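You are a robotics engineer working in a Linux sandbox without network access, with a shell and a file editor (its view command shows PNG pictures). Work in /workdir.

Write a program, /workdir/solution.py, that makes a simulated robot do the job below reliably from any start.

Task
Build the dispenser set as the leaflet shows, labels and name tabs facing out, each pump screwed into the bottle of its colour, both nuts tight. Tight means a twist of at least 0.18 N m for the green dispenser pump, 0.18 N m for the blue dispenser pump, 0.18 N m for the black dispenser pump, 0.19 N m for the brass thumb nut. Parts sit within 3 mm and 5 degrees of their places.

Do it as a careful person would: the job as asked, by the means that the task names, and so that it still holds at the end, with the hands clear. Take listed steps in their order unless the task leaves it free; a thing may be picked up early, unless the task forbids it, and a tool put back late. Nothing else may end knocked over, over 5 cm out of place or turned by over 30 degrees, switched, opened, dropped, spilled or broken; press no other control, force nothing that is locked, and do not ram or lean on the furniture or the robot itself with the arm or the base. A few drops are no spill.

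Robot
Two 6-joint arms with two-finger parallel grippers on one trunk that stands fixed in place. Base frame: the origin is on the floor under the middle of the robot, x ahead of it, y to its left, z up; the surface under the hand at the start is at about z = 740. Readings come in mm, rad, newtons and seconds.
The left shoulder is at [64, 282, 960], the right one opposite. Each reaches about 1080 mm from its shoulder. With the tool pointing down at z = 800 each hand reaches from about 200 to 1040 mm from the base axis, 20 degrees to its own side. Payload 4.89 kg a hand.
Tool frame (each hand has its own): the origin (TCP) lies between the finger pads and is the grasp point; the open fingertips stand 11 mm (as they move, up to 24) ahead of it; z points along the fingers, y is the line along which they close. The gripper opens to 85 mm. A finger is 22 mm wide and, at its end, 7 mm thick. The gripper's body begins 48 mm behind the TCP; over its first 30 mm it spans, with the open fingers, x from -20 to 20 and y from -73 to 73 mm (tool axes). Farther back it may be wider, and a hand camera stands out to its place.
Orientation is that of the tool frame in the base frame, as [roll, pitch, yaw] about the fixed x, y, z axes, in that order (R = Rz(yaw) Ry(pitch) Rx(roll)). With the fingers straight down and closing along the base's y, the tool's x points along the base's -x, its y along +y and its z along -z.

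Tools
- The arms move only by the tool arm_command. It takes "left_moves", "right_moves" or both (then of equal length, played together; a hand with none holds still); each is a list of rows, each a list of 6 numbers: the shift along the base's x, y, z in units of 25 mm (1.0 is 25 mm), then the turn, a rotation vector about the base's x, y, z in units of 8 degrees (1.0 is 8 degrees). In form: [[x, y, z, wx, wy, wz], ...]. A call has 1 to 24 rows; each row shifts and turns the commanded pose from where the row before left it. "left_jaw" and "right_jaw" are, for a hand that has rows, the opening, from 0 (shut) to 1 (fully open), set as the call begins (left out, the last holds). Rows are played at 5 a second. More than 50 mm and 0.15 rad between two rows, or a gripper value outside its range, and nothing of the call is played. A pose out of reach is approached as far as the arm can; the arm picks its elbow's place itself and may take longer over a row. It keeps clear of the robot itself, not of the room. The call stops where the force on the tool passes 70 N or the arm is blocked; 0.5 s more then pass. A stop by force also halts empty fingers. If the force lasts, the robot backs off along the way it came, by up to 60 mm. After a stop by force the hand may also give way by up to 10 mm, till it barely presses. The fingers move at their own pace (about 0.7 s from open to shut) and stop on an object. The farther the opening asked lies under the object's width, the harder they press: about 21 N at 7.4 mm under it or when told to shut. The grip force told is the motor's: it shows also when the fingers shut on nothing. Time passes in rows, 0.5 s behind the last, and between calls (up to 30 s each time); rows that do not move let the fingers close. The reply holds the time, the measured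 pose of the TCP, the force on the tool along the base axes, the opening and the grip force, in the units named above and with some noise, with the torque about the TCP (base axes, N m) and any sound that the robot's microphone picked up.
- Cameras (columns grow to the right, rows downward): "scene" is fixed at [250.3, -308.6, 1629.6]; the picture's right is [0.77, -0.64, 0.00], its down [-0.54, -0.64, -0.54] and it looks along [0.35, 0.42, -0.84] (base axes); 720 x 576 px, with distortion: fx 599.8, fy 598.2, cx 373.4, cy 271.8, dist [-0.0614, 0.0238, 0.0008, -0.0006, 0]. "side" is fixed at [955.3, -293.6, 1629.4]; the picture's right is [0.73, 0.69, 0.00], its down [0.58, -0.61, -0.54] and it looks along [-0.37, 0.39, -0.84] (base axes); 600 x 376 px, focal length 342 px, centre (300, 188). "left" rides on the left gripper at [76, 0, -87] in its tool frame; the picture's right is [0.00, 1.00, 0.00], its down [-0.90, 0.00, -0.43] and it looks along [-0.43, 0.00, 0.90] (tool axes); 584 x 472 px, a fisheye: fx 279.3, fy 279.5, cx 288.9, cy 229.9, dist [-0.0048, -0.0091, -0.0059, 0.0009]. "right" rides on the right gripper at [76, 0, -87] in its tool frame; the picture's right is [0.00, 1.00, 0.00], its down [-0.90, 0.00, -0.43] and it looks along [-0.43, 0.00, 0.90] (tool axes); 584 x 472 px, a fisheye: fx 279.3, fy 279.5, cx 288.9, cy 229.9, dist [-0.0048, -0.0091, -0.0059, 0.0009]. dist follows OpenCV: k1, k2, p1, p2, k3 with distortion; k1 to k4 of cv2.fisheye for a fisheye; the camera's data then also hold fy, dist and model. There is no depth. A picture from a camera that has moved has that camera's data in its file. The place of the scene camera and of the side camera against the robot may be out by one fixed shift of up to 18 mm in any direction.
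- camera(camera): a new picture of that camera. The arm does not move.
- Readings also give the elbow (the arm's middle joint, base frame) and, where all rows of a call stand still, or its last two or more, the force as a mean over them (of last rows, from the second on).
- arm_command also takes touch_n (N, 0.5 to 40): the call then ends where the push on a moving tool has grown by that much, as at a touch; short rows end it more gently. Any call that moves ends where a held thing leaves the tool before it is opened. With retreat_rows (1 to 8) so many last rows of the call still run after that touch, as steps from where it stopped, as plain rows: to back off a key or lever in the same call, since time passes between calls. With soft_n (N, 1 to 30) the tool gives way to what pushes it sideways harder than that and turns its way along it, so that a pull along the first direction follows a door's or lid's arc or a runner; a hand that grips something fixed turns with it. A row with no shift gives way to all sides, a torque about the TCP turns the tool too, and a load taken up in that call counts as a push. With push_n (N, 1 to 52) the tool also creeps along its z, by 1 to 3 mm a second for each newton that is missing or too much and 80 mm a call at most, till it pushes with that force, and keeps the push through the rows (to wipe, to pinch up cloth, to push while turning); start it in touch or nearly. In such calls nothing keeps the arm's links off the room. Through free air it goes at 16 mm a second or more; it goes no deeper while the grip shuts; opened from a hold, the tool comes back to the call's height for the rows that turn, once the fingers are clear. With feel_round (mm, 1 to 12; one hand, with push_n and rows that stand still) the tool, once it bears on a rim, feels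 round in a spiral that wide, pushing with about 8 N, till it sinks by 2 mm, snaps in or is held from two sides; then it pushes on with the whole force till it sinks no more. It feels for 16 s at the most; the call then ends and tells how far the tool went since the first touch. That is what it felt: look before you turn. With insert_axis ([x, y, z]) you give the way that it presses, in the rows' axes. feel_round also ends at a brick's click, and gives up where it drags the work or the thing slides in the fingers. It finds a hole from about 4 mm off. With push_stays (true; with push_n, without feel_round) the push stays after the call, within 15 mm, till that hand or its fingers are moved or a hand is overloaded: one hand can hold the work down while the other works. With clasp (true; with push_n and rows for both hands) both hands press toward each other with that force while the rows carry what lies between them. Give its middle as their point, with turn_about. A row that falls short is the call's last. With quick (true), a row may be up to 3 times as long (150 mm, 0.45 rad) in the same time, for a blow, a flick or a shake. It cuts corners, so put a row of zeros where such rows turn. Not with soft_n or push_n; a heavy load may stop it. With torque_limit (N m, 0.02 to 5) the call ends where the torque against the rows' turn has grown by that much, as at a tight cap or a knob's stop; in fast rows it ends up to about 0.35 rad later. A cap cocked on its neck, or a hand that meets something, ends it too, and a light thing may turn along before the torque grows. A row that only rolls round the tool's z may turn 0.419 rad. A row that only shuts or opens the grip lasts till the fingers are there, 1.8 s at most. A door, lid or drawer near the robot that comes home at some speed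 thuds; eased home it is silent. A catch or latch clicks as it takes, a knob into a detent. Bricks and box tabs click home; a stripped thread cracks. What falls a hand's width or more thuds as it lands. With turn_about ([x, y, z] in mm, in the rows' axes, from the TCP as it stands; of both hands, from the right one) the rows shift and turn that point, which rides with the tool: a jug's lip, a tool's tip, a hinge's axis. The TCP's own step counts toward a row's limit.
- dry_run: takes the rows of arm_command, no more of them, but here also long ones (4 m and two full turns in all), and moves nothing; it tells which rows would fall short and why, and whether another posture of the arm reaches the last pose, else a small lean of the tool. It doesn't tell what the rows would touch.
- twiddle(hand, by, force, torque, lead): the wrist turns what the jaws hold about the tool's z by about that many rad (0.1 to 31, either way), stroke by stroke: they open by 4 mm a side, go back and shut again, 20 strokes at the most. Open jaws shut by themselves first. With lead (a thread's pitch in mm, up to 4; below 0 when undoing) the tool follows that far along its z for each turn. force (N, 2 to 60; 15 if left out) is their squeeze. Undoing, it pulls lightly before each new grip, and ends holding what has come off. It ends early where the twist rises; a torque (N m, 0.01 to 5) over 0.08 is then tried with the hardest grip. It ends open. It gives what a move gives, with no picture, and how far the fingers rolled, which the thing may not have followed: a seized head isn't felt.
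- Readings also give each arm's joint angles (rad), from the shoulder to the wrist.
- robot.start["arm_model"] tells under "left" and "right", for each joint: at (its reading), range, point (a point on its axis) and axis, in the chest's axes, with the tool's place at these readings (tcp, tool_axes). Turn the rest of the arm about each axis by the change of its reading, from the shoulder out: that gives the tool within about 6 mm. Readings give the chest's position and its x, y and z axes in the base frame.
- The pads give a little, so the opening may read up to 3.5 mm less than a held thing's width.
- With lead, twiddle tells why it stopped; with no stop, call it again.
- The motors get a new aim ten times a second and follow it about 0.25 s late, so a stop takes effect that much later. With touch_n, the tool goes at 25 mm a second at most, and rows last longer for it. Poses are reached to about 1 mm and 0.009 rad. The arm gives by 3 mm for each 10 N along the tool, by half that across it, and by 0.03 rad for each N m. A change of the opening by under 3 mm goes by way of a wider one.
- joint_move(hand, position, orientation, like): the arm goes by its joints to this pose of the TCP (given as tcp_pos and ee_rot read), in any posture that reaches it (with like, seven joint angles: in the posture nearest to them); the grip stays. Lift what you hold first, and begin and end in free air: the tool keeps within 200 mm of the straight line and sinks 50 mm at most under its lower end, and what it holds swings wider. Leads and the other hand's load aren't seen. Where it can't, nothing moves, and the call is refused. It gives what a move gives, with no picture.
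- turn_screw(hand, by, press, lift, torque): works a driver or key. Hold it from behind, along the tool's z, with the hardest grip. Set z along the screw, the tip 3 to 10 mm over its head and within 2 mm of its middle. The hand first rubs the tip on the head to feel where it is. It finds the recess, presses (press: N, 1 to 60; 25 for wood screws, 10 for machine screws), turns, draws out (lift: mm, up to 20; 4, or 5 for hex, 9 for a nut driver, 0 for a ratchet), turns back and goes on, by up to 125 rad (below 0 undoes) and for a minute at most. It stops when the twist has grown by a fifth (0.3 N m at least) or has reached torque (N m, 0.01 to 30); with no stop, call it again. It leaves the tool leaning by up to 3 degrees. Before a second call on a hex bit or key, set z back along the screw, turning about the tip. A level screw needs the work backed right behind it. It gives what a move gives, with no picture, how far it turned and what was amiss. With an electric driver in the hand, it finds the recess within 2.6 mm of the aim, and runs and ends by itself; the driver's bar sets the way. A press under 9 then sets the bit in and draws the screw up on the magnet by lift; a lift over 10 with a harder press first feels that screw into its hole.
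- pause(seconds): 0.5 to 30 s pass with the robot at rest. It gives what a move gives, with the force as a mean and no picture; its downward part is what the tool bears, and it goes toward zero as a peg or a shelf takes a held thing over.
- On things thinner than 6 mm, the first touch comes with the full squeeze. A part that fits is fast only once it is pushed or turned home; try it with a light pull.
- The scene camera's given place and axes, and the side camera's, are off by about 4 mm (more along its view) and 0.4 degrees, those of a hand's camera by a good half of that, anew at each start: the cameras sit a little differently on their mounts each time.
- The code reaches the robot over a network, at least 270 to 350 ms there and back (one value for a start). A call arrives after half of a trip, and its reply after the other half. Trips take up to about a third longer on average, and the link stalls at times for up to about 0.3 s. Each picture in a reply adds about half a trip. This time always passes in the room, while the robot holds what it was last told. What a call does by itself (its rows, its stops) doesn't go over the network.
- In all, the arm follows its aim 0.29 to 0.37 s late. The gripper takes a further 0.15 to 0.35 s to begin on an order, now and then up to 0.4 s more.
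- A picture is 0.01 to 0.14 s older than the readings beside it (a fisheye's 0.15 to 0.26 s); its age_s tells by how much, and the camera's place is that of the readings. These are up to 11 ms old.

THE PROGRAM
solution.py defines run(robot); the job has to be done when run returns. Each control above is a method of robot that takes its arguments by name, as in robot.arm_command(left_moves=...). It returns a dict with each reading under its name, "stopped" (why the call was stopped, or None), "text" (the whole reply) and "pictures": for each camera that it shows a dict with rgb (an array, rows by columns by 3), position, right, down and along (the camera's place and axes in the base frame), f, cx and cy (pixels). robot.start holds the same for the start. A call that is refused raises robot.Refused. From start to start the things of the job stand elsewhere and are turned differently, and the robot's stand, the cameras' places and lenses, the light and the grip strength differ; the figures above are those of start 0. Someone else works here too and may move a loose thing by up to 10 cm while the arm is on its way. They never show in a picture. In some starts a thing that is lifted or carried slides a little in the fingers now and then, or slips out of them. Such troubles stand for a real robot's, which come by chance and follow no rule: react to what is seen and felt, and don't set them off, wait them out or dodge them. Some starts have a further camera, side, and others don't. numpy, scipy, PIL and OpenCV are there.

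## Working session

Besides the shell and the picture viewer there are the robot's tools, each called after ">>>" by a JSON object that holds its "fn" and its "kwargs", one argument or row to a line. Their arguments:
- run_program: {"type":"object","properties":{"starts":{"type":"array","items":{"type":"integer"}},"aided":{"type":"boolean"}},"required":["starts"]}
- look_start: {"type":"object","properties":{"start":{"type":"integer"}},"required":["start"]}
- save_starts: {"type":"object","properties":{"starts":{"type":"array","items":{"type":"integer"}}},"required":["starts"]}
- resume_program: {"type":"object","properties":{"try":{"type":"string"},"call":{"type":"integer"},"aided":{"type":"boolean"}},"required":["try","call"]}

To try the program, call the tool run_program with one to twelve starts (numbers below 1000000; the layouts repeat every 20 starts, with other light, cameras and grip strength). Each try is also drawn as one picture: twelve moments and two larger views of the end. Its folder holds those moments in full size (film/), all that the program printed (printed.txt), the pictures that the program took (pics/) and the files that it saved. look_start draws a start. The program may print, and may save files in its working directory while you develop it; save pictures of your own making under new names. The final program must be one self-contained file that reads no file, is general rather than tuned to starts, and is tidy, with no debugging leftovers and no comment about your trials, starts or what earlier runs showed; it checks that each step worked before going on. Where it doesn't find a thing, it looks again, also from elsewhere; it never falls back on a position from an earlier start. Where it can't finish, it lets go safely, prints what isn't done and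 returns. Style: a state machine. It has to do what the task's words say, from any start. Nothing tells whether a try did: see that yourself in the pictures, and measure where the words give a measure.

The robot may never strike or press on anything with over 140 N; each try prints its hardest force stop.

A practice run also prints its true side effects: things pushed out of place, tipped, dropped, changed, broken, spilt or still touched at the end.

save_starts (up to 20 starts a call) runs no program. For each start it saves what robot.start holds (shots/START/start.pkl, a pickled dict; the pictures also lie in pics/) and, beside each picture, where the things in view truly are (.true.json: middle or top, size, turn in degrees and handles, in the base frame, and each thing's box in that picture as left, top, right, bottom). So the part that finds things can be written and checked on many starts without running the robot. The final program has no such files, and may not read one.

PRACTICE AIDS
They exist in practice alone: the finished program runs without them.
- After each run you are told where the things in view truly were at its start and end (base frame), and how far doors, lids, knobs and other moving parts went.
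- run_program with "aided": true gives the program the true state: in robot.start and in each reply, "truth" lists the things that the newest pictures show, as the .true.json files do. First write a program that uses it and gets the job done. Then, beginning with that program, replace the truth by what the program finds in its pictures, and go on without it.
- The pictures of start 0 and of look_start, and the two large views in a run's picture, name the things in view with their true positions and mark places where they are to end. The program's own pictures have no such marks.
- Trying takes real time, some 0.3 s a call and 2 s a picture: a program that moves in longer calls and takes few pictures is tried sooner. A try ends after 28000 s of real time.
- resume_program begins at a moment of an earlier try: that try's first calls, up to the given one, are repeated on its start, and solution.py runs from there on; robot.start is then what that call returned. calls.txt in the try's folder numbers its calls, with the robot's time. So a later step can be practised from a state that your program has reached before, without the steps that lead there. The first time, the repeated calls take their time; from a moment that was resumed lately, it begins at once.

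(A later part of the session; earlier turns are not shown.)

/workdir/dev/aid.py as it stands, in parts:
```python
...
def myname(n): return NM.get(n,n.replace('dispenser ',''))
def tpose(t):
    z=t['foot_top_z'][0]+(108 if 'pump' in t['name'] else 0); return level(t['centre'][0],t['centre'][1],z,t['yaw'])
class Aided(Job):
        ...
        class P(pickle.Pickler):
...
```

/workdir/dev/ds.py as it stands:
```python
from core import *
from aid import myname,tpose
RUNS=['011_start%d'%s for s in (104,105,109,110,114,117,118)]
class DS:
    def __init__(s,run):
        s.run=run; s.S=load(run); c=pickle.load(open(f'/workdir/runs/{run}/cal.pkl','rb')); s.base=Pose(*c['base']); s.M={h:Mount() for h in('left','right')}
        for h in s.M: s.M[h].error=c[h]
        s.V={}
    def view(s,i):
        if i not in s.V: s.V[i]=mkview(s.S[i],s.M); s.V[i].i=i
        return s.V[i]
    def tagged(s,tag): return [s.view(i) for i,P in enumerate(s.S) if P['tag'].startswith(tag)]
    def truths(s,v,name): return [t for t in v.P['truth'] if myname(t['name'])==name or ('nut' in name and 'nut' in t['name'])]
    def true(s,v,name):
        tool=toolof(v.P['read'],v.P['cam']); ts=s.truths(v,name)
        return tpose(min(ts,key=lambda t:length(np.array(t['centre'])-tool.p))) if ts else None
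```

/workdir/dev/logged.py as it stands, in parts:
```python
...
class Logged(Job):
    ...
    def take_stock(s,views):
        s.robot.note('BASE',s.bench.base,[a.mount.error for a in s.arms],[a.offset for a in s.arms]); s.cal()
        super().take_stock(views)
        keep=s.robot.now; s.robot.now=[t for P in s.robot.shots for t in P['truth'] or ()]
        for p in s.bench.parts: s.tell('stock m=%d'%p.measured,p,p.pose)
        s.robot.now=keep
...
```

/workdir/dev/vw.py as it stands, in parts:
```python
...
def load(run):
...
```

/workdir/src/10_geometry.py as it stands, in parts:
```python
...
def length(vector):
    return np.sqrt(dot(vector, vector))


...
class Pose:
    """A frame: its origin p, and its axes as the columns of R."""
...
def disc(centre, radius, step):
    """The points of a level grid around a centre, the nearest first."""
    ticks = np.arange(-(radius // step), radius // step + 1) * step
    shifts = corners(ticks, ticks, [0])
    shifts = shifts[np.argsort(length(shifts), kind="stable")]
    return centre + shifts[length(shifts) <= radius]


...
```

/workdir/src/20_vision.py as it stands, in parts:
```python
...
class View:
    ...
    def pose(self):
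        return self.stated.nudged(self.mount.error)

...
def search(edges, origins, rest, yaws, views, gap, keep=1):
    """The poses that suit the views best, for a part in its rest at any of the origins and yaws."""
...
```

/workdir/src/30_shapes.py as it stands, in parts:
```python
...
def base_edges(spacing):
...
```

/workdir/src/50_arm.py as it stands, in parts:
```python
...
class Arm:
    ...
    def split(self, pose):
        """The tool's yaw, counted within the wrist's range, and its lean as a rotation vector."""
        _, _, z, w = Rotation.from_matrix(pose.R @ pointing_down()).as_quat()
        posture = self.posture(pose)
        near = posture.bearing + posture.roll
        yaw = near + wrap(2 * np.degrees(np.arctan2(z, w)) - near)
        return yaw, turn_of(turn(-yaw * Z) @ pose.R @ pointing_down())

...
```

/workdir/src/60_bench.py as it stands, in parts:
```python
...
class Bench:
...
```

```bash
cd /workdir && cat > dev/f4.py <<'E'
from ds import *
for run in RUNS[:4]:
    d=DS(run); print(run,[ (i,P['cam'][0],P['tag'][:6]) for i,P in enumerate(d.S[:4])])
    V=[d.view(0),d.view(1)]
    for guess in search(base_edges(16), disc([720, 0, 740], 260, 6), Pose(), range(-8, 9, 4), V, 3.6):
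        fit = Fit(base_edges(8), guess, V, [10, 10, 0, 0, 0, 5]); print(fit.pose,d.base,fit.best_quality)
    st=pickle.load(open('/workdir/shots/6/start.pkl','rb'))
    class R: start=st
    j=Job(R); j.bench=Bench(d.base,j.arms); V=[v for v in d.tagged('SURVEY')[2:] if v.P['read'][v.P['cam']+'_width']>50]
    t=time.time(); j.take_stock(V); print(len(V),time.time()-t)
    T=[t for v in V for t in v.P['truth']]
    for p in j.bench.parts:
        ts=[tpose(t) for t in T if myname(t['name'])==p.name or ('nut' in t['name'] and 'nut' in p.name)]
        print('  ',p.name[-9:],p.measured,p.pose and round(min(length(t.p-p.pose.p) for t in ts),1),end='')
    print()
E
python3 dev/f4.py
```

```text
011_start104 [(0, 'l', 'SURVEY'), (1, 'r', 'SURVEY'), (2, 'l', 'SURVEY'), (3, 'l', 'SURVEY')]
[685.1, 100.3, 740.0] yaw -0.1 tilt 0.0 [685.2, 100.3, 739.7] yaw 0.0 tilt 0.0 0.9485451616894733
8 22.945677757263184
   ck bottle False 1.1   ue bottle False 1.8   en bottle False 0.6   cking bar True 0.8   left nut True 0.7   right nut True 0.3   lack pump True 0.4   blue pump True 0.4   reen pump True 0.9   ip trough True 0.6    name tab True 0.8    name tab True 0.4    name tab True 0.6
011_start105 [(0, 'l', 'SURVEY'), (1, 'r', 'SURVEY'), (2, 'l', 'SURVEY'), (3, 'l', 'SURVEY')]
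[684.6, 49.4, 740.0] yaw 0.0 tilt 0.0 [684.7, 49.6, 739.6] yaw 0.0 tilt 0.0 0.9716104501635872
8 24.845398426055908
   ck bottle False 0.6   ue bottle False 0.7   en bottle False 1.1   cking bar True 1.2   left nut True 0.8   right nut True 1.2   lack pump True 0.6   blue pump True 0.9   reen pump True 0.6   ip trough True 1.4    name tab True 0.5    name tab True 0.6    name tab True 0.5
011_start109 [(0, 'l', 'SURVEY'), (1, 'r', 'SURVEY'), (2, 'l', 'SURVEY'), (3, 'l', 'SURVEY')]
[635.4, 50.1, 740.0] yaw -0.0 tilt 0.0 [635.2, 49.8, 740.0] yaw -0.0 tilt 0.0 0.9758796013927671
8 27.884253978729248
   ck bottle False 0.6   ue bottle False 0.6   en bottle False 0.6   cking bar True 0.2   left nut True 1.0   right nut True 0.4   lack pump True 0.6   blue pump True 0.7   reen pump True 0.7   ip trough True 0.7    name tab True 0.3    name tab True 0.3    name tab True 0.4
011_start110 [(0, 'l', 'SURVEY'), (1, 'r', 'SURVEY'), (2, 'l', 'SURVEY'), (3, 'l', 'SURVEY')]
[735.6, 50.4, 740.0] yaw -0.0 tilt 0.0 [735.5, 50.4, 739.8] yaw 0.0 tilt 0.0 0.984652811511882
8 21.034390926361084
   ck bottle False 0.4   ue bottle False 0.3   en bottle False 1.6   cking bar True 0.8   left nut True 0.8   right nut True 0.6   lack pump True 1.6   blue pump True 1.4   reen pump True 1.6   ip trough True 1.0    name tab True 0.2    name tab True 0.3    name tab True 0.6
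```

>>> {"fn": "run_program", "kwargs": {
  "starts": [200,201,207,209,212,219],
  "aided": true
}}

```text
start 200: the program ran to its end; ended at 1776 s after 843 calls; force stops 0; side effects: none; picture: runs/012_start200/film.png
truly, at the start (base frame, mm): body wash bottle middle [555.0, 344.0, 804.0], turned 147.0 degrees; green name tab middle [676.0, 258.0, 759.0], turned -113.0 degrees; conditioner bottle middle [835.0, 181.0, 804.0], turned 178.0 degrees; blue name tab middle [713.0, 242.0, 759.0], turned -113.0 degrees; lotion bottle middle [662.0, 379.0, 804.0], turned 29.0 degrees; black name tab middle [639.0, 274.0, 759.0], turned -113.0 degrees; locking bar middle [615.0, -60.0, 756.0], turned -95.0 degrees; drip trough middle [527.0, 10.0, 748.0], turned -88.0 degrees; green dispenser pump middle [794.0, -272.0, 811.0], turned -91.0 degrees; blue dispenser pump middle [654.0, -270.0, 811.0], turned -91.0 degrees; black dispenser pump middle [724.0, -271.0, 811.0], turned -91.0 degrees; brass thumb nut middle [759.0, -187.0, 747.0], turned 107.0 degrees; brass thumb nut middle [522.0, -139.0, 747.0], turned 124.0 degrees; blue dispenser pump head middle [654.0, -275.0, 896.0], slid to -0.0 (shut 0.0, open 11.0); black dispenser pump head middle [724.0, -276.0, 896.0], slid to -0.0 (shut 0.0, open 11.0); green dispenser pump head middle [794.0, -277.0, 896.0], slid to -0.0 (shut 0.0, open 11.0)
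truly, at the end (base frame, mm): body wash bottle middle [785.0, 73.0, 810.0], turned -90.0 degrees; green name tab middle [707.0, 73.0, 776.0], turned -90.0 degrees; conditioner bottle middle [785.0, 1.0, 810.0], turned -91.0 degrees; blue name tab middle [707.0, 0.0, 776.0], turned -90.0 degrees; lotion bottle middle [784.0, -72.0, 810.0], turned -91.0 degrees; black name tab middle [707.0, -71.0, 776.0], turned -90.0 degrees; locking bar middle [784.0, 0.0, 856.0], turned -90.0 degrees; drip trough middle [738.0, 0.0, 774.0], turned -90.0 degrees; green dispenser pump middle [785.0, 73.0, 817.0], turned -90.0 degrees; blue dispenser pump middle [785.0, 1.0, 817.0], turned -89.0 degrees; black dispenser pump middle [784.0, -72.0, 817.0], turned -87.0 degrees; brass thumb nut middle [785.0, 128.0, 865.0], turned -163.0 degrees; brass thumb nut middle [785.0, -128.0, 865.0], turned 98.0 degrees; grid frame middle [565.0, -655.0, 754.0], turned -90.0 degrees; card reader middle [545.0, 510.0, 747.0], turned -94.0 degrees; frame rest middle [565.0, -655.0, 746.0], turned -90.0 degrees
truly, parts that move: blue dispenser pump head slides from 0 (shut) to 11 (open) mm: -0 at the start, -0 to -0 on the way, -0 at the end; black dispenser pump head slides from 0 (shut) to 11 (open) mm: -0 at the start, -0 to -0 on the way, -0 at the end; green dispenser pump head slides from 0 (shut) to 11 (open) mm: -0 at the start, -0 to -0 on the way, -0 at the end
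#238 PICK: the left nut is not where it was
#784 PLACE: the black name tab does not go in
The dispenser set is built.
calls 843 real 1658 cpu 60

start 201: the program ran to its end; ended at 2372 s after 1267 calls; force stops 0; side effects: none; picture: runs/012_start201/film.png
truly, at the start (base frame, mm): body wash bottle middle [362.0, 115.0, 804.0], turned -117.0 degrees; green name tab middle [501.0, 217.0, 759.0], turned -104.0 degrees; conditioner bottle middle [691.0, 212.0, 804.0], turned -123.0 degrees; blue name tab middle [539.0, 208.0, 759.0], turned -104.0 degrees; lotion bottle middle [514.0, 315.0, 804.0], turned -3.0 degrees; black name tab middle [462.0, 227.0, 759.0], turned -104.0 degrees; locking bar middle [520.0, -2.0, 756.0], turned -82.0 degrees; drip trough middle [433.0, -3.0, 748.0], turned -91.0 degrees; green dispenser pump middle [680.0, -326.0, 811.0], turned -89.0 degrees; blue dispenser pump middle [540.0, -328.0, 811.0], turned -89.0 degrees; black dispenser pump middle [610.0, -327.0, 811.0], turned -89.0 degrees; brass thumb nut middle [431.0, -328.0, 747.0], turned -21.0 degrees; brass thumb nut middle [512.0, -229.0, 747.0], turned -96.0 degrees; green dispenser pump head middle [680.0, -331.0, 896.0], slid to -0.0 (shut 0.0, open 11.0); black dispenser pump head middle [610.0, -332.0, 896.0], slid to -0.0 (shut 0.0, open 11.0); blue dispenser pump head middle [540.0, -333.0, 896.0], slid to -0.0 (shut 0.0, open 11.0)
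truly, at the end (base frame, mm): body wash bottle middle [685.0, 72.0, 810.0], turned -91.0 degrees; green name tab middle [607.0, 72.0, 776.0], turned -90.0 degrees; conditioner bottle middle [684.0, 0.0, 810.0], turned -91.0 degrees; blue name tab middle [606.0, 0.0, 776.0], turned -90.0 degrees; lotion bottle middle [684.0, -72.0, 810.0], turned -91.0 degrees; black name tab middle [605.0, -72.0, 776.0], turned -90.0 degrees; locking bar middle [683.0, -1.0, 856.0], turned -91.0 degrees; drip trough middle [637.0, -6.0, 777.0], turned -90.0 degrees; green dispenser pump middle [685.0, 72.0, 817.0], turned -84.0 degrees; blue dispenser pump middle [684.0, 0.0, 817.0], turned -88.0 degrees; black dispenser pump middle [684.0, -72.0, 817.0], turned -88.0 degrees; brass thumb nut middle [683.0, -128.0, 865.0], turned -60.0 degrees; brass thumb nut middle [685.0, 128.0, 865.0], turned -109.0 degrees; grid frame middle [465.0, -655.0, 754.0], turned -90.0 degrees; frame rest middle [465.0, -655.0, 746.0], turned -90.0 degrees; card reader middle [445.0, 510.0, 747.0], turned -94.0 degrees
truly, parts that move: green dispenser pump head slides from 0 (shut) to 11 (open) mm: -0 at the start, -0 to -0 on the way, -0 at the end; black dispenser pump head slides from 0 (shut) to 11 (open) mm: -0 at the start, -0 to -0 on the way, -0 at the end; blue dispenser pump head slides from 0 (shut) to 11 (open) mm: -0 at the start, -0 to -0 on the way, -0 at the end
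The dispenser set is built.
calls 1267 real 2505 cpu 50

start 207: the program ran to its end; ended at 679 s after 313 calls; force stops 0; side effects: none; picture: runs/012_start207/film.png
truly, at the start (base frame, mm): body wash bottle middle [740.0, 246.0, 804.0], turned -8.0 degrees; green name tab middle [557.0, 123.0, 759.0], turned -95.0 degrees; conditioner bottle middle [648.0, 218.0, 804.0], turned 74.0 degrees; blue name tab middle [597.0, 120.0, 759.0], turned -95.0 degrees; lotion bottle middle [899.0, 260.0, 804.0], turned -154.0 degrees; black name tab middle [517.0, 126.0, 759.0], turned -95.0 degrees; locking bar middle [642.0, -90.0, 756.0], turned -92.0 degrees; drip trough middle [532.0, -99.0, 748.0], turned 98.0 degrees; green dispenser pump middle [838.0, -374.0, 811.0], turned -90.0 degrees; blue dispenser pump middle [698.0, -375.0, 811.0], turned -90.0 degrees; black dispenser pump middle [768.0, -374.0, 811.0], turned -90.0 degrees; brass thumb nut middle [649.0, -490.0, 747.0], turned 63.0 degrees; brass thumb nut middle [751.0, -480.0, 747.0], turned -154.0 degrees; blue dispenser pump head middle [698.0, -380.0, 896.0], slid to -0.0 (shut 0.0, open 11.0); black dispenser pump head middle [768.0, -380.0, 896.0], slid to -0.0 (shut 0.0, open 11.0); green dispenser pump head middle [838.0, -379.0, 896.0], slid to -0.0 (shut 0.0, open 11.0)
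truly, at the end (base frame, mm): body wash bottle middle [740.0, 246.0, 804.0], turned -8.0 degrees; green name tab middle [557.0, 123.0, 759.0], turned -95.0 degrees; conditioner bottle middle [697.0, 172.0, 759.0], turned 45.0 degrees; blue name tab middle [597.0, 120.0, 759.0], turned -95.0 degrees; lotion bottle middle [785.0, -172.0, 810.0], turned -89.0 degrees; black name tab middle [517.0, 126.0, 759.0], turned -95.0 degrees; locking bar middle [642.0, -90.0, 756.0], turned -92.0 degrees; drip trough middle [532.0, -99.0, 748.0], turned 98.0 degrees; green dispenser pump middle [838.0, -374.0, 811.0], turned -90.0 degrees; blue dispenser pump middle [698.0, -375.0, 811.0], turned -90.0 degrees; black dispenser pump middle [768.0, -374.0, 811.0], turned -90.0 degrees; brass thumb nut middle [649.0, -490.0, 747.0], turned 63.0 degrees; brass thumb nut middle [751.0, -480.0, 747.0], turned -154.0 degrees; lock cover middle [560.0, 710.0, 754.0], turned -89.0 degrees; switch module middle [590.0, -580.0, 757.0], turned -87.0 degrees; grid frame middle [565.0, -755.0, 754.0], turned -90.0 degrees
truly, parts that move: blue dispenser pump head slides from 0 (shut) to 11 (open) mm: -0 at the start, -0 to -0 on the way, -0 at the end; black dispenser pump head slides from 0 (shut) to 11 (open) mm: -0 at the start, -0 to -0 on the way, -0 at the end; green dispenser pump head slides from 0 (shut) to 11 (open) mm: -0 at the start, -0 to -0 on the way, -0 at the end
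#81 PLACE: the left arm was stopped in row 17 (left hand): the held thing left the tool; the commanded pose is now the measured one
#148 PICK: the blue bottle is not where it was
#173 PLACE: the right arm was stopped in row 10 (right hand): the held thing left the tool; the commanded pose is now the measured one
#243 FIND: the blue bottle is nowhere to be seen
#311 FIND: the blue bottle is nowhere to be seen
Not done: blue bottle, green bottle, locking bar, left nut, right nut, black pump, blue pump, green pump, drip trough, black name tab, blue name tab, green name tab.
calls 313 real 481 cpu 41

start 209: the program ran to its end; ended at 2549 s after 1447 calls; force stops 0; side effects: none; picture: runs/012_start209/film.png
truly, at the start (base frame, mm): body wash bottle middle [661.0, 370.0, 804.0], turned -1.0 degrees; green name tab middle [395.0, 252.0, 759.0], turned -95.0 degrees; conditioner bottle middle [534.0, 359.0, 804.0], turned -172.0 degrees; blue name tab middle [435.0, 248.0, 759.0], turned -95.0 degrees; lotion bottle middle [622.0, 275.0, 804.0], turned 107.0 degrees; black name tab middle [355.0, 256.0, 759.0], turned -95.0 degrees; locking bar middle [465.0, 44.0, 756.0], turned -88.0 degrees; drip trough middle [360.0, 40.0, 748.0], turned -88.0 degrees; green dispenser pump middle [619.0, -228.0, 811.0], turned -87.0 degrees; blue dispenser pump middle [479.0, -236.0, 811.0], turned -87.0 degrees; black dispenser pump middle [549.0, -232.0, 811.0], turned -87.0 degrees; brass thumb nut middle [566.0, -132.0, 747.0], turned 177.0 degrees; brass thumb nut middle [463.0, -147.0, 747.0], turned 78.0 degrees; green dispenser pump head middle [619.0, -234.0, 896.0], slid to -0.0 (shut 0.0, open 11.0); black dispenser pump head middle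 [549.0, -237.0, 896.0], slid to -0.0 (shut 0.0, open 11.0); blue dispenser pump head middle [480.0, -241.0, 896.0], slid to -0.0 (shut 0.0, open 11.0)
truly, at the end (base frame, mm): body wash bottle middle [636.0, 125.0, 810.0], turned -91.0 degrees; green name tab middle [395.0, 252.0, 759.0], turned -95.0 degrees; conditioner bottle middle [635.0, 53.0, 810.0], turned -92.0 degrees; blue name tab middle [435.0, 248.0, 759.0], turned -95.0 degrees; lotion bottle middle [636.0, -19.0, 810.0], turned -91.0 degrees; black name tab middle [355.0, 256.0, 759.0], turned -95.0 degrees; locking bar middle [636.0, 53.0, 856.0], turned -91.0 degrees; drip trough middle [360.0, 40.0, 748.0], turned -88.0 degrees; green dispenser pump middle [619.0, -228.0, 811.0], turned -87.0 degrees; blue dispenser pump middle [479.0, -236.0, 811.0], turned -87.0 degrees; black dispenser pump middle [549.0, -232.0, 811.0], turned -87.0 degrees; brass thumb nut middle [637.0, 181.0, 865.0], turned -159.0 degrees; brass thumb nut middle [463.0, -147.0, 747.0], turned 78.0 degrees; grid frame middle [415.0, -605.0, 754.0], turned -90.0 degrees; card reader middle [395.0, 560.0, 747.0], turned -94.0 degrees; frame rest middle [415.0, -605.0, 746.0], turned -90.0 degrees
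truly, parts that move: green dispenser pump head slides from 0 (shut) to 11 (open) mm: -0 at the start, -0 to -0 on the way, -0 at the end; black dispenser pump head slides from 0 (shut) to 11 (open) mm: -0 at the start, -0 to -0 on the way, -0 at the end; blue dispenser pump head slides from 0 (shut) to 11 (open) mm: -0 at the start, -0 to -0 on the way, -0 at the end
#1276 SCREW: the left nut does not get tight
#1290 CHECK: the left nut does not sit in its place
#1310 PLACE: the left arm was stopped in row 3 (left hand): the held thing left the tool; the commanded pose is now the measured one
#1378 FIND: the left nut is nowhere to be seen
#1445 FIND: the left nut is nowhere to be seen
Not done: left nut, right nut, black pump, blue pump, green pump, drip trough, black name tab, blue name tab, green name tab.
calls 1447 real 2826 cpu 50

start 212: the program ran to its end; ended at 2852 s after 1521 calls; force stops 0; side effects: none; picture: runs/012_start212/film.png
truly, at the start (base frame, mm): body wash bottle middle [812.0, 179.0, 804.0], turned 113.0 degrees; green name tab middle [656.0, 162.0, 759.0], turned -97.0 degrees; conditioner bottle middle [828.0, 265.0, 804.0], turned -172.0 degrees; blue name tab middle [696.0, 157.0, 759.0], turned -97.0 degrees; lotion bottle middle [600.0, 290.0, 804.0], turned -99.0 degrees; black name tab middle [616.0, 166.0, 759.0], turned -97.0 degrees; locking bar middle [659.0, -116.0, 756.0], turned -88.0 degrees; drip trough middle [566.0, -35.0, 748.0], turned -95.0 degrees; green dispenser pump middle [842.0, -328.0, 811.0], turned -91.0 degrees; blue dispenser pump middle [702.0, -326.0, 811.0], turned -91.0 degrees; black dispenser pump middle [772.0, -327.0, 811.0], turned -91.0 degrees; brass thumb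 nut middle [569.0, -193.0, 747.0], turned 52.0 degrees; brass thumb nut middle [755.0, -242.0, 747.0], turned -161.0 degrees; blue dispenser pump head middle [702.0, -331.0, 896.0], slid to -0.0 (shut 0.0, open 11.0); black dispenser pump head middle [772.0, -333.0, 896.0], slid to -0.0 (shut 0.0, open 11.0); green dispenser pump head middle [842.0, -334.0, 896.0], slid to -0.0 (shut 0.0, open 11.0)
truly, at the end (base frame, mm): body wash bottle middle [836.0, 22.0, 810.0], turned -91.0 degrees; green name tab middle [656.0, 162.0, 759.0], turned -97.0 degrees; conditioner bottle middle [835.0, -50.0, 810.0], turned -91.0 degrees; blue name tab middle [696.0, 157.0, 759.0], turned -97.0 degrees; lotion bottle middle [835.0, -122.0, 810.0], turned -90.0 degrees; black name tab middle [757.0, -122.0, 776.0], turned -90.0 degrees; locking bar middle [834.0, -52.0, 856.0], turned -90.0 degrees; drip trough middle [787.0, -51.0, 774.0], turned -90.0 degrees; green dispenser pump middle [836.0, 22.0, 817.0], turned -89.0 degrees; blue dispenser pump middle [835.0, -50.0, 817.0], turned -94.0 degrees; black dispenser pump middle [835.0, -122.0, 817.0], turned -88.0 degrees; brass thumb nut middle [834.0, -179.0, 865.0], turned -1.0 degrees; brass thumb nut middle [835.0, 77.0, 865.0], turned -96.0 degrees; grid frame middle [615.0, -705.0, 754.0], turned -90.0 degrees; card reader middle [595.0, 460.0, 747.0], turned -94.0 degrees; switch module middle [640.0, -530.0, 757.0], turned -87.0 degrees
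truly, parts that move: blue dispenser pump head slides from 0 (shut) to 11 (open) mm: -0 at the start, -0 to -0 on the way, -0 at the end; black dispenser pump head slides from 0 (shut) to 11 (open) mm: -0 at the start, -0 to -0 on the way, -0 at the end; green dispenser pump head slides from 0 (shut) to 11 (open) mm: -0 at the start, -0 to -0 on the way, -0 at the end
#1397 SCREW: the fingers met something over the green pump
#1460 PICK: the drip trough is not where it was
WATCHDOG
Not done: black name tab, blue name tab, green name tab.
calls 1521 real 3005 cpu 48

start 219: the program ran to its end; ended at 600 s after 288 calls; force stops 0; side effects: none; picture: runs/012_start219/film.png
truly, at the start (base frame, mm): body wash bottle middle [774.0, 163.0, 804.0], turned 118.0 degrees; green name tab middle [532.0, 173.0, 759.0], turned -80.0 degrees; conditioner bottle middle [674.0, 261.0, 804.0], turned 33.0 degrees; blue name tab middle [571.0, 180.0, 759.0], turned -80.0 degrees; lotion bottle middle [816.0, 235.0, 804.0], turned 96.0 degrees; black name tab middle [492.0, 166.0, 759.0], turned -80.0 degrees; locking bar middle [564.0, -59.0, 756.0], turned -101.0 degrees; drip trough middle [477.0, -46.0, 748.0], turned 89.0 degrees; green dispenser pump middle [779.0, -330.0, 811.0], turned -88.0 degrees; blue dispenser pump middle [639.0, -335.0, 811.0], turned -88.0 degrees; black dispenser pump middle [709.0, -332.0, 811.0], turned -88.0 degrees; brass thumb nut middle [482.0, -330.0, 747.0], turned 48.0 degrees; brass thumb nut middle [518.0, -246.0, 747.0], turned 9.0 degrees; blue dispenser pump head middle [640.0, -340.0, 896.0], slid to -0.0 (shut 0.0, open 11.0); black dispenser pump head middle [710.0, -337.0, 896.0], slid to -0.0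 (shut 0.0, open 11.0); green dispenser pump head middle [780.0, -335.0, 896.0], slid to -0.0 (shut 0.0, open 11.0)
truly, at the end (base frame, mm): body wash bottle middle [774.0, 163.0, 804.0], turned 118.0 degrees; green name tab middle [532.0, 173.0, 759.0], turned -80.0 degrees; conditioner bottle middle [674.0, 261.0, 804.0], turned 33.0 degrees; blue name tab middle [571.0, 180.0, 759.0], turned -80.0 degrees; lotion bottle middle [709.0, -249.0, 760.0], turned -7.0 degrees; black name tab middle [492.0, 166.0, 759.0], turned -80.0 degrees; locking bar middle [564.0, -59.0, 756.0], turned -101.0 degrees; drip trough middle [477.0, -46.0, 748.0], turned 89.0 degrees; green dispenser pump middle [779.0, -330.0, 811.0], turned -88.0 degrees; blue dispenser pump middle [639.0, -335.0, 811.0], turned -88.0 degrees; black dispenser pump middle [709.0, -332.0, 811.0], turned -88.0 degrees; brass thumb nut middle [482.0, -330.0, 747.0], turned 48.0 degrees; brass thumb nut middle [518.0, -246.0, 747.0], turned 9.0 degrees; grid frame middle [515.0, -705.0, 754.0], turned -90.0 degrees; switch module middle [540.0, -530.0, 757.0], turned -87.0 degrees; frame rest middle [515.0, -705.0, 746.0], turned -90.0 degrees
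truly, parts that move: blue dispenser pump head slides from 0 (shut) to 11 (open) mm: -0 at the start, -0 to -0 on the way, -0 at the end; black dispenser pump head slides from 0 (shut) to 11 (open) mm: -0 at the start, -0 to -0 on the way, -0 at the end; green dispenser pump head slides from 0 (shut) to 11 (open) mm: -0 at the start, -0 to -0 on the way, -0 at the end
#82 PLACE: the left arm was short of its aim
#108 CHECK: the black bottle does not sit in its place
#208 FIND: the black bottle is nowhere to be seen
#286 FIND: the black bottle is nowhere to be seen
Not done: black bottle, blue bottle, green bottle, locking bar, left nut, right nut, black pump, blue pump, green pump, drip trough, black name tab, blue name tab, green name tab.
calls 288 real 482 cpu 47
```

```bash
cd /workdir; for s in 200 201 212; do grep STATE runs/012_start$s/log.txt | grep -v CHOOSE | awk '{n=substr($1,2); if(p) {c[p]+=n-pn; t[p]+=$(NF-1)-pt}; p=$2; if($2=="SCREW") p=$2 $3 $4; pn=n; pt=$(NF-1)} END{for(k in c) printf "%s %d/%ds; ",k,c[k],t[k]; print ""}'; done; dev/lg 012 201 | awk '/STATE SCREW left nut/{f=1} f' | head -70 | cut -c1-170
```

```text
STATE 831/1644s; 
STATE 1255/2491s; 
STATE 1518/3000s; 
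#228 STATE SCREW left nut 483.9 422 40
#229 arm r 24 {jaw: 0.44} [685.3,128.5,923.4] [0.002] w 37.3 g 0.1 F [-0.5,0.1,0] T [-0.03,0.04,0.02] 
#233 arm r 1 [685.2,128.5,923.4] [0.002] w 37.3 g 0.0 F [-0.08,0.04,-0.3] T [-0.02,0.01,-0.02] 
#234 arm r 7 {touch_n: 4} [685.4,128.4,890.2] [0.002] w 37.3 g 0.0 F [0.6,0,0.2] T [-0.01,0.01,-0.02] 
#235 arm r 3 {jaw: 0.21} [685.4,128.2,890.3] [0.002] w 26.7 g 33.9 F [0.23,0.14,1.16] T [-0.1,0.03,0] 
#236 arm r 1 [685.3,128.2,890.3] [0.002] w 26.7 g 33.8 F [0.5,0.5,2.9] T [-0.14,0,0.02] 
#237 arm r 16 {torque_limit: 0.15} [685.3,128.5,889.4] [0.73] w 26.7 g 33.8 F [0.09,-0.35,2.65] T [0.01,0,0.04] 
#238 arm r 3 {jaw: 0.44} [685.1,128.3,888.3] [0.733] w 36.8 g 0.1 F [-0.16,-0.11,0.84] T [0.01,-0.04,0.02] 
#239 arm r 15 [684.9,128.3,887.4] [0.209] w 36.8 g 0.0 F [0.2,-0.1,1.1] T [-0.01,0.01,-0.01] 
#240 arm r 1 [685.4,128.3,888.5] [0.206] w 36.8 g 0.1 F [-0.7,0.8,-0.3] T [-0.02,-0.01,0.02] 
#241 arm r 3 {jaw: 0.21} [685.3,128.3,888.4] [0.206] w 24.7 g 26.6 F [-0.16,-0.36,0.13] T [0.03,0.01,0.01] 
#242 arm r 17 {torque_limit: 0.15} [685,128.2,887.6] [0.731] w 24.7 g 26.6 F [-2.4,-3.25,0.19] T [-0.03,0,0.07] 
#243 arm r 3 {jaw: 0.44} [685.4,129,887.6] [0.731] w 37.3 g 0.0 F [-0.64,-0.82,-0.38] T [-0.01,-0.02,0.06] 
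#244 arm r 15 [685.8,128,887.4] [0.206] w 37.3 g 0.1 F [-0.4,0.3,0.1] T [-0.03,0.05,-0.03] 
#245 arm r 1 [685.8,128,887.5] [0.202] w 37.3 g 0.1 F [0.02,-0.02,-0.06] T [-0.01,-0.04,-0.03] 
#246 arm r 3 {jaw: 0.21} [685.8,128.2,887.6] [0.211] w 26.4 g 33.9 F [-0.16,0.29,-0.04] T [-0.02,0.02,-0.02] 
#247 arm r 17 {torque_limit: 0.15} [684.6,127.8,886.2] [0.73] w 24.7 g 24.1 F [-3.27,-4.07,-0.04] T [-0.02,0.02,0.01] 
#248 arm r 3 {jaw: 0.44} [684.6,127.8,886.2] [0.728] w 36.9 g 0.1 F [-0.15,-0.14,0] T [0,0.01,0] 
#249 arm r 15 [686,128.3,886.4] [0.201] w 36.9 g 0.0 F [0.3,0.2,0.3] T [0,0.02,0] 
#250 arm r 1 [686.2,128.2,886.2] [0.199] w 36.9 g 0.0 F [-0.1,-0.22,0.27] T [0.01,-0.01,-0.01] 
#251 arm r 3 {jaw: 0.21} [686.2,128.4,886.3] [0.199] w 26.5 g 33.7 F [-0.25,0.36,0.12] T [0.01,-0.03,-0.01] 
#252 arm r 17 {torque_limit: 0.15} [684.9,127.9,884.8] [0.73] w 24.7 g 27.2 F [-1.99,-3.33,0.21] T [0.02,-0.01,0.03] 
#253 arm r 3 {jaw: 0.44} [684.9,127.8,884.7] [0.728] w 36.8 g 0.1 F [-0.22,-0.24,-0.28] T [0.01,0,-0.01] 
#254 arm r 15 [685.3,128.5,884.7] [0.213] w 36.8 g 0.0 F [0.4,-0.2,-0.7] T [-0.01,0,0.02] 
#255 arm r 1 [685.4,128.4,884.9] [0.21] w 36.8 g 0.1 F [-0.19,-0.1,0.15] T [-0.01,0.01,0.01] 
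#256 arm r 3 {jaw: 0.21} [685.5,128.2,885] [0.21] w 26.7 g 33.5 F [-0.05,-0.22,0.09] T [-0.03,-0.01,-0.01] 
#257 arm r 17 {torque_limit: 0.15} [685.4,128.5,883.9] [0.735] w 26.7 g 33.7 F [0.12,-0.44,2.1] T [-0.03,0.03,-0.01] 
#258 arm r 3 {jaw: 0.44} [685.2,128.4,882.9] [0.735] w 37.2 g 0.0 F [0.11,-0.11,0.56] T [0.02,0,0.01] 
#259 arm r 15 [685.2,128.5,882.7] [0.211] w 37.2 g 0.0 F [-0.2,0,0.2] T [-0.02,-0.01,0.01] 
#260 arm r 1 [685.2,128.4,882.6] [0.211] w 37.2 g 0.0 F [-0.15,0.14,-0.07] T [-0.04,0,-0.03] 
#261 arm r 3 {jaw: 0.21} [685.3,128.3,882.7] [0.211] w 27.0 g 34.0 F [0.01,0,0.21] T [0,0,-0.02] 
#262 arm r 17 {torque_limit: 0.15} [685.1,128.4,882] [0.733] w 27.0 g 34.4 F [-0.05,-0.16,0.3] T [0,-0.01,0.02] 
#263 arm r 3 {jaw: 0.44} [685.1,128.4,882.1] [0.733] w 37.1 g 0.1 F [0.08,-0.14,-0.13] T [-0.03,0.01,-0.01] 
#264 arm r 15 [685.4,128.3,881.1] [0.212] w 37.1 g 0.0 F [0.5,-0.6,0.1] T [-0.03,-0.05,0.01] 
#265 arm r 1 [685.4,128.3,881.1] [0.21] w 37.1 g 0.1 F [0.14,-0.11,-0.26] T [0.04,0.01,-0.03] 
#266 arm r 3 {jaw: 0.21} [685.6,128.3,882.1] [0.208] w 24.7 g 24.7 F [0.12,-0.35,0.78] T [0.02,0.03,0.03] 
#267 arm r 8 {torque_limit: 0.15} [684.8,127.6,881.9] [-1.924] w 24.7 g 25.3 F [-2.33,-3.47,0.62] T [0.01,0.01,0.06] 
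#268 arm r 23 {torque_limit: 0.1} [684.8,127.7,881.9] [-2.047] w 24.7 g 25.3 F [-0.3,-0.3,-0.4] T [0.01,0.01,-0.01] STOP4 the torque grew by the amount asked
#269 arm r 4 [684.8,127.7,881.9] [-2.117] w 24.7 g 25.8 F [0.13,0.04,0.13] T [-0.02,0.01,0.05] 
#270 arm r 23 {torque_limit: 0.1} [684.7,127.7,881.9] [-2.255] w 24.7 g 25.4 F [0.3,-0.6,-0.5] T [0.05,0.03,-0.02] STOP4 the torque grew by the amount asked
#271 arm r 4 [684.7,127.8,881.9] [-2.327] w 24.7 g 25.1 F [0.13,-0.28,0.13] T [0.02,0.03,0.06] 
#272 arm r 23 {torque_limit: 0.1} [684.5,128.1,881.8] [2.913] w 24.7 g 25.2 F [-0.13,0.47,0.08] T [0,0.02,0.06] 
#273 arm r 23 {torque_limit: 0.1} [684.5,128.2,881.8] [2.724] w 24.7 g 25.4 F [1.2,1.2,0.4] T [0.04,-0.03,-0.07] STOP6 the torque grew by the amount asked
#274 arm r 4 [684.5,128.2,881.8] [2.658] w 24.7 g 25.6 F [2.09,3.27,0.26] T [-0.06,0.1,0.03] 
#275 arm r 23 {torque_limit: 0.1} [684.5,128.2,881.8] [2.648] w 24.7 g 25.3 F [-0.3,0.5,0.2] T [-0.02,0.04,-0.07] STOP2 the torque grew by the amount asked
#276 arm r 4 [684.5,128.3,881.8] [2.585] w 24.7 g 25.2 F [-0.18,0.21,0.76] T [0.08,-0.05,0.15] 
#277 arm r 3 [684.6,128.3,881.8] [2.545] w 24.7 g 25.7 F [0.03,-0.29,0.54] T [-0.11,0.07,0.09] 
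#278 arm r 3 [684.6,128.3,881.8] [2.501] w 24.7 g 25.0 F [0.13,-0.07,0.51] T [-0.21,0.17,0.19] 
#279 arm r 3 [684.6,128.3,881.8] [2.464] w 25.1 g 25.5 F [2.64,2.73,-0.23] T [0.02,-0.1,0.3] 
#283 arm r 3 [684.6,128.3,881.8] [2.416] w 25.1 g 25.1 F [0.34,0.21,0.82] T [0,0.06,0.25] 
#284 arm r 3 [684.5,128.3,881.8] [2.379] w 25.1 g 25.8 F [4.86,2.63,0.35] T [0.08,0.07,0.37] 
#288 arm r 3 {jaw: 0.44} [684.5,128.3,881.9] [2.376] w 37.0 g 0.0 F [0.08,-0.09,0.24] T [-0.02,0.01,0] 
#289 arm r 5 [684.4,128.9,916.9] [2.367] w 37.0 g 0.0 F [0,-0.5,0.1] T [0.03,-0.01,-0.05] 
#289 STATE CHECK left nut 632.0 577 41
#291 shot 53 right CHECK left nut
#291 BELIEF set q 0.95 0.95 n 42 left nut [685,127.5,858.2] yaw -13.9 tilt 0.0 | TRUE ([685,128,858] yaw -109.0 tilt 0,0)
#291 STATE CHOOSE 633.4 579 41
#291 STATE PICK right nut 633.4 579 41
#292 arm r 24 [398.3,-558.5,1080.1] [3.098] w 37.0 g 0.0 F [-0.1,0.7,1.2] T [-0.01,0.01,-0.01] 
#293 arm r 2 [380.4,-600.6,1079.7] [-3.14] w 37.0 g 0.1 F [0.1,-0.1,-0.3] T [0.02,-0.03,0.02] 
#294 arm l 24 {jaw: 0.51} [430,-331.5,1079.2] [2.272] w 43.3 g 0.1 F [0.9,-0.1,-0.4] T [0.02,0.01,0] 
#295 arm l 9 {jaw: 0.51} [428.4,-329.4,799.9] [2.272] w 43.3 g 0.2 F [0.1,-0.2,0.6] T [-0.02,-0.01,0.01] 
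#297 shot 54 left PICK right nut
#297 BELIEF over q 1.00 1.00 n 42 right nut [431.2,-328,739.7] yaw -50.0 tilt 0.0 | TRUE ([431,-328,740] yaw -21.0 tilt 0,0)
#298 arm l 2 [430.3,-328.5,786.8] [2.272] w 43.3 g 0.0 F [-0.1,0.5,0.3] T [0,0,0.01] 
#299 arm l 5 {touch_n: 4} [430.7,-328.4,765.5] [2.273] w 43.3 g 0.1 F [-0.6,0.5,0.5] T [-0.01,0,-0.02] 
#300 arm l 3 [431.8,-328.8,765.6] [2.273] w 43.3 g 0.0 F [0.1,-0.3,0.2] T [-0.01,0.01,0] 
#301 arm l 3 [431.4,-327.3,766.2] [2.273] w 43.3 g 0.0 F [0.4,-0.3,0.1] T [-0.01,0.02,0.01] 
#302 arm l 3 {jaw: 0.0} [431.3,-327.4,766] [2.273] w 25.1 g 42.8 F [-0.22,0.19,0.08] T [0.01,0,0.01] 
#303 arm l 2 [431.5,-327.6,786.8] [2.273] w 25.1 g 42.7 F [-0.3,-0.5,-0.4] T [0.01,-0.02,-0.02] 
```

```bash
cd /workdir && cat > dev/prof.py <<'E'
import sys,re,collections,glob
for f in sorted(glob.glob(f'/workdir/runs/{sys.argv[1]}*/log.txt')):
    L=[l.split() for l in open(f) if ' STATE ' in l]; c=collections.defaultdict(lambda:[0,0])
    for a,b in zip(L,L[1:]):
        k=a[2]+(' '+a[3][:3]+a[4][0] if a[2] in('SCREW',) else '')
        c[k][0]+=int(b[0][1:])-int(a[0][1:]); c[k][1]+=int(b[-2])-int(a[-2])
    print(f.split('/')[-2][-3:],'; '.join(f'{k} {v[0]}/{v[1]}s' for k,v in c.items()))
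E
python3 dev/prof.py 012
```

```text
200 SURVEY 63/151s; CHOOSE 0/16s; FIND 70/101s; PICK 127/175s; PLACE 181/400s; CHECK 67/71s; RECOVER 4/5s; SCREW lefn 102/248s; SCREW rign 66/191s; SCREW blap 43/87s; STRAIGHTEN 29/30s; SCREW blup 36/76s; SCREW grep 43/93s; REVIEW 10/10s
201 SURVEY 63/157s; CHOOSE 0/2s; FIND 30/55s; PICK 122/169s; PLACE 143/286s; CHECK 67/74s; SCREW lefn 61/155s; SCREW rign 623/1290s; SCREW blap 44/107s; STRAIGHTEN 29/31s; SCREW blup 39/87s; SCREW grep 34/78s; REVIEW 10/10s
207 SURVEY 62/135s; CHOOSE 0/0s; FIND 118/171s; PICK 33/48s; PLACE 13/26s; RECOVER 10/9s; CHECK 9/11s
209 SURVEY 63/156s; CHOOSE 0/6s; FIND 104/140s; PICK 53/69s; PLACE 58/117s; CHECK 53/60s; SCREW lefn 1040/2195s; RECOVER 9/7s
212 SURVEY 63/137s; CHOOSE 0/5s; FIND 39/61s; PICK 119/146s; PLACE 121/232s; CHECK 63/65s; SCREW lefn 82/206s; SCREW rign 849/1848s; SCREW blap 41/88s; STRAIGHTEN 29/26s; SCREW blup 56/98s; SCREW grep 52/84s; RECOVER 4/4s
219 SURVEY 62/154s; CHOOSE 0/1s; FIND 108/154s; PICK 8/11s; PLACE 16/45s; RECOVER 6/6s; CHECK 10/11s
```

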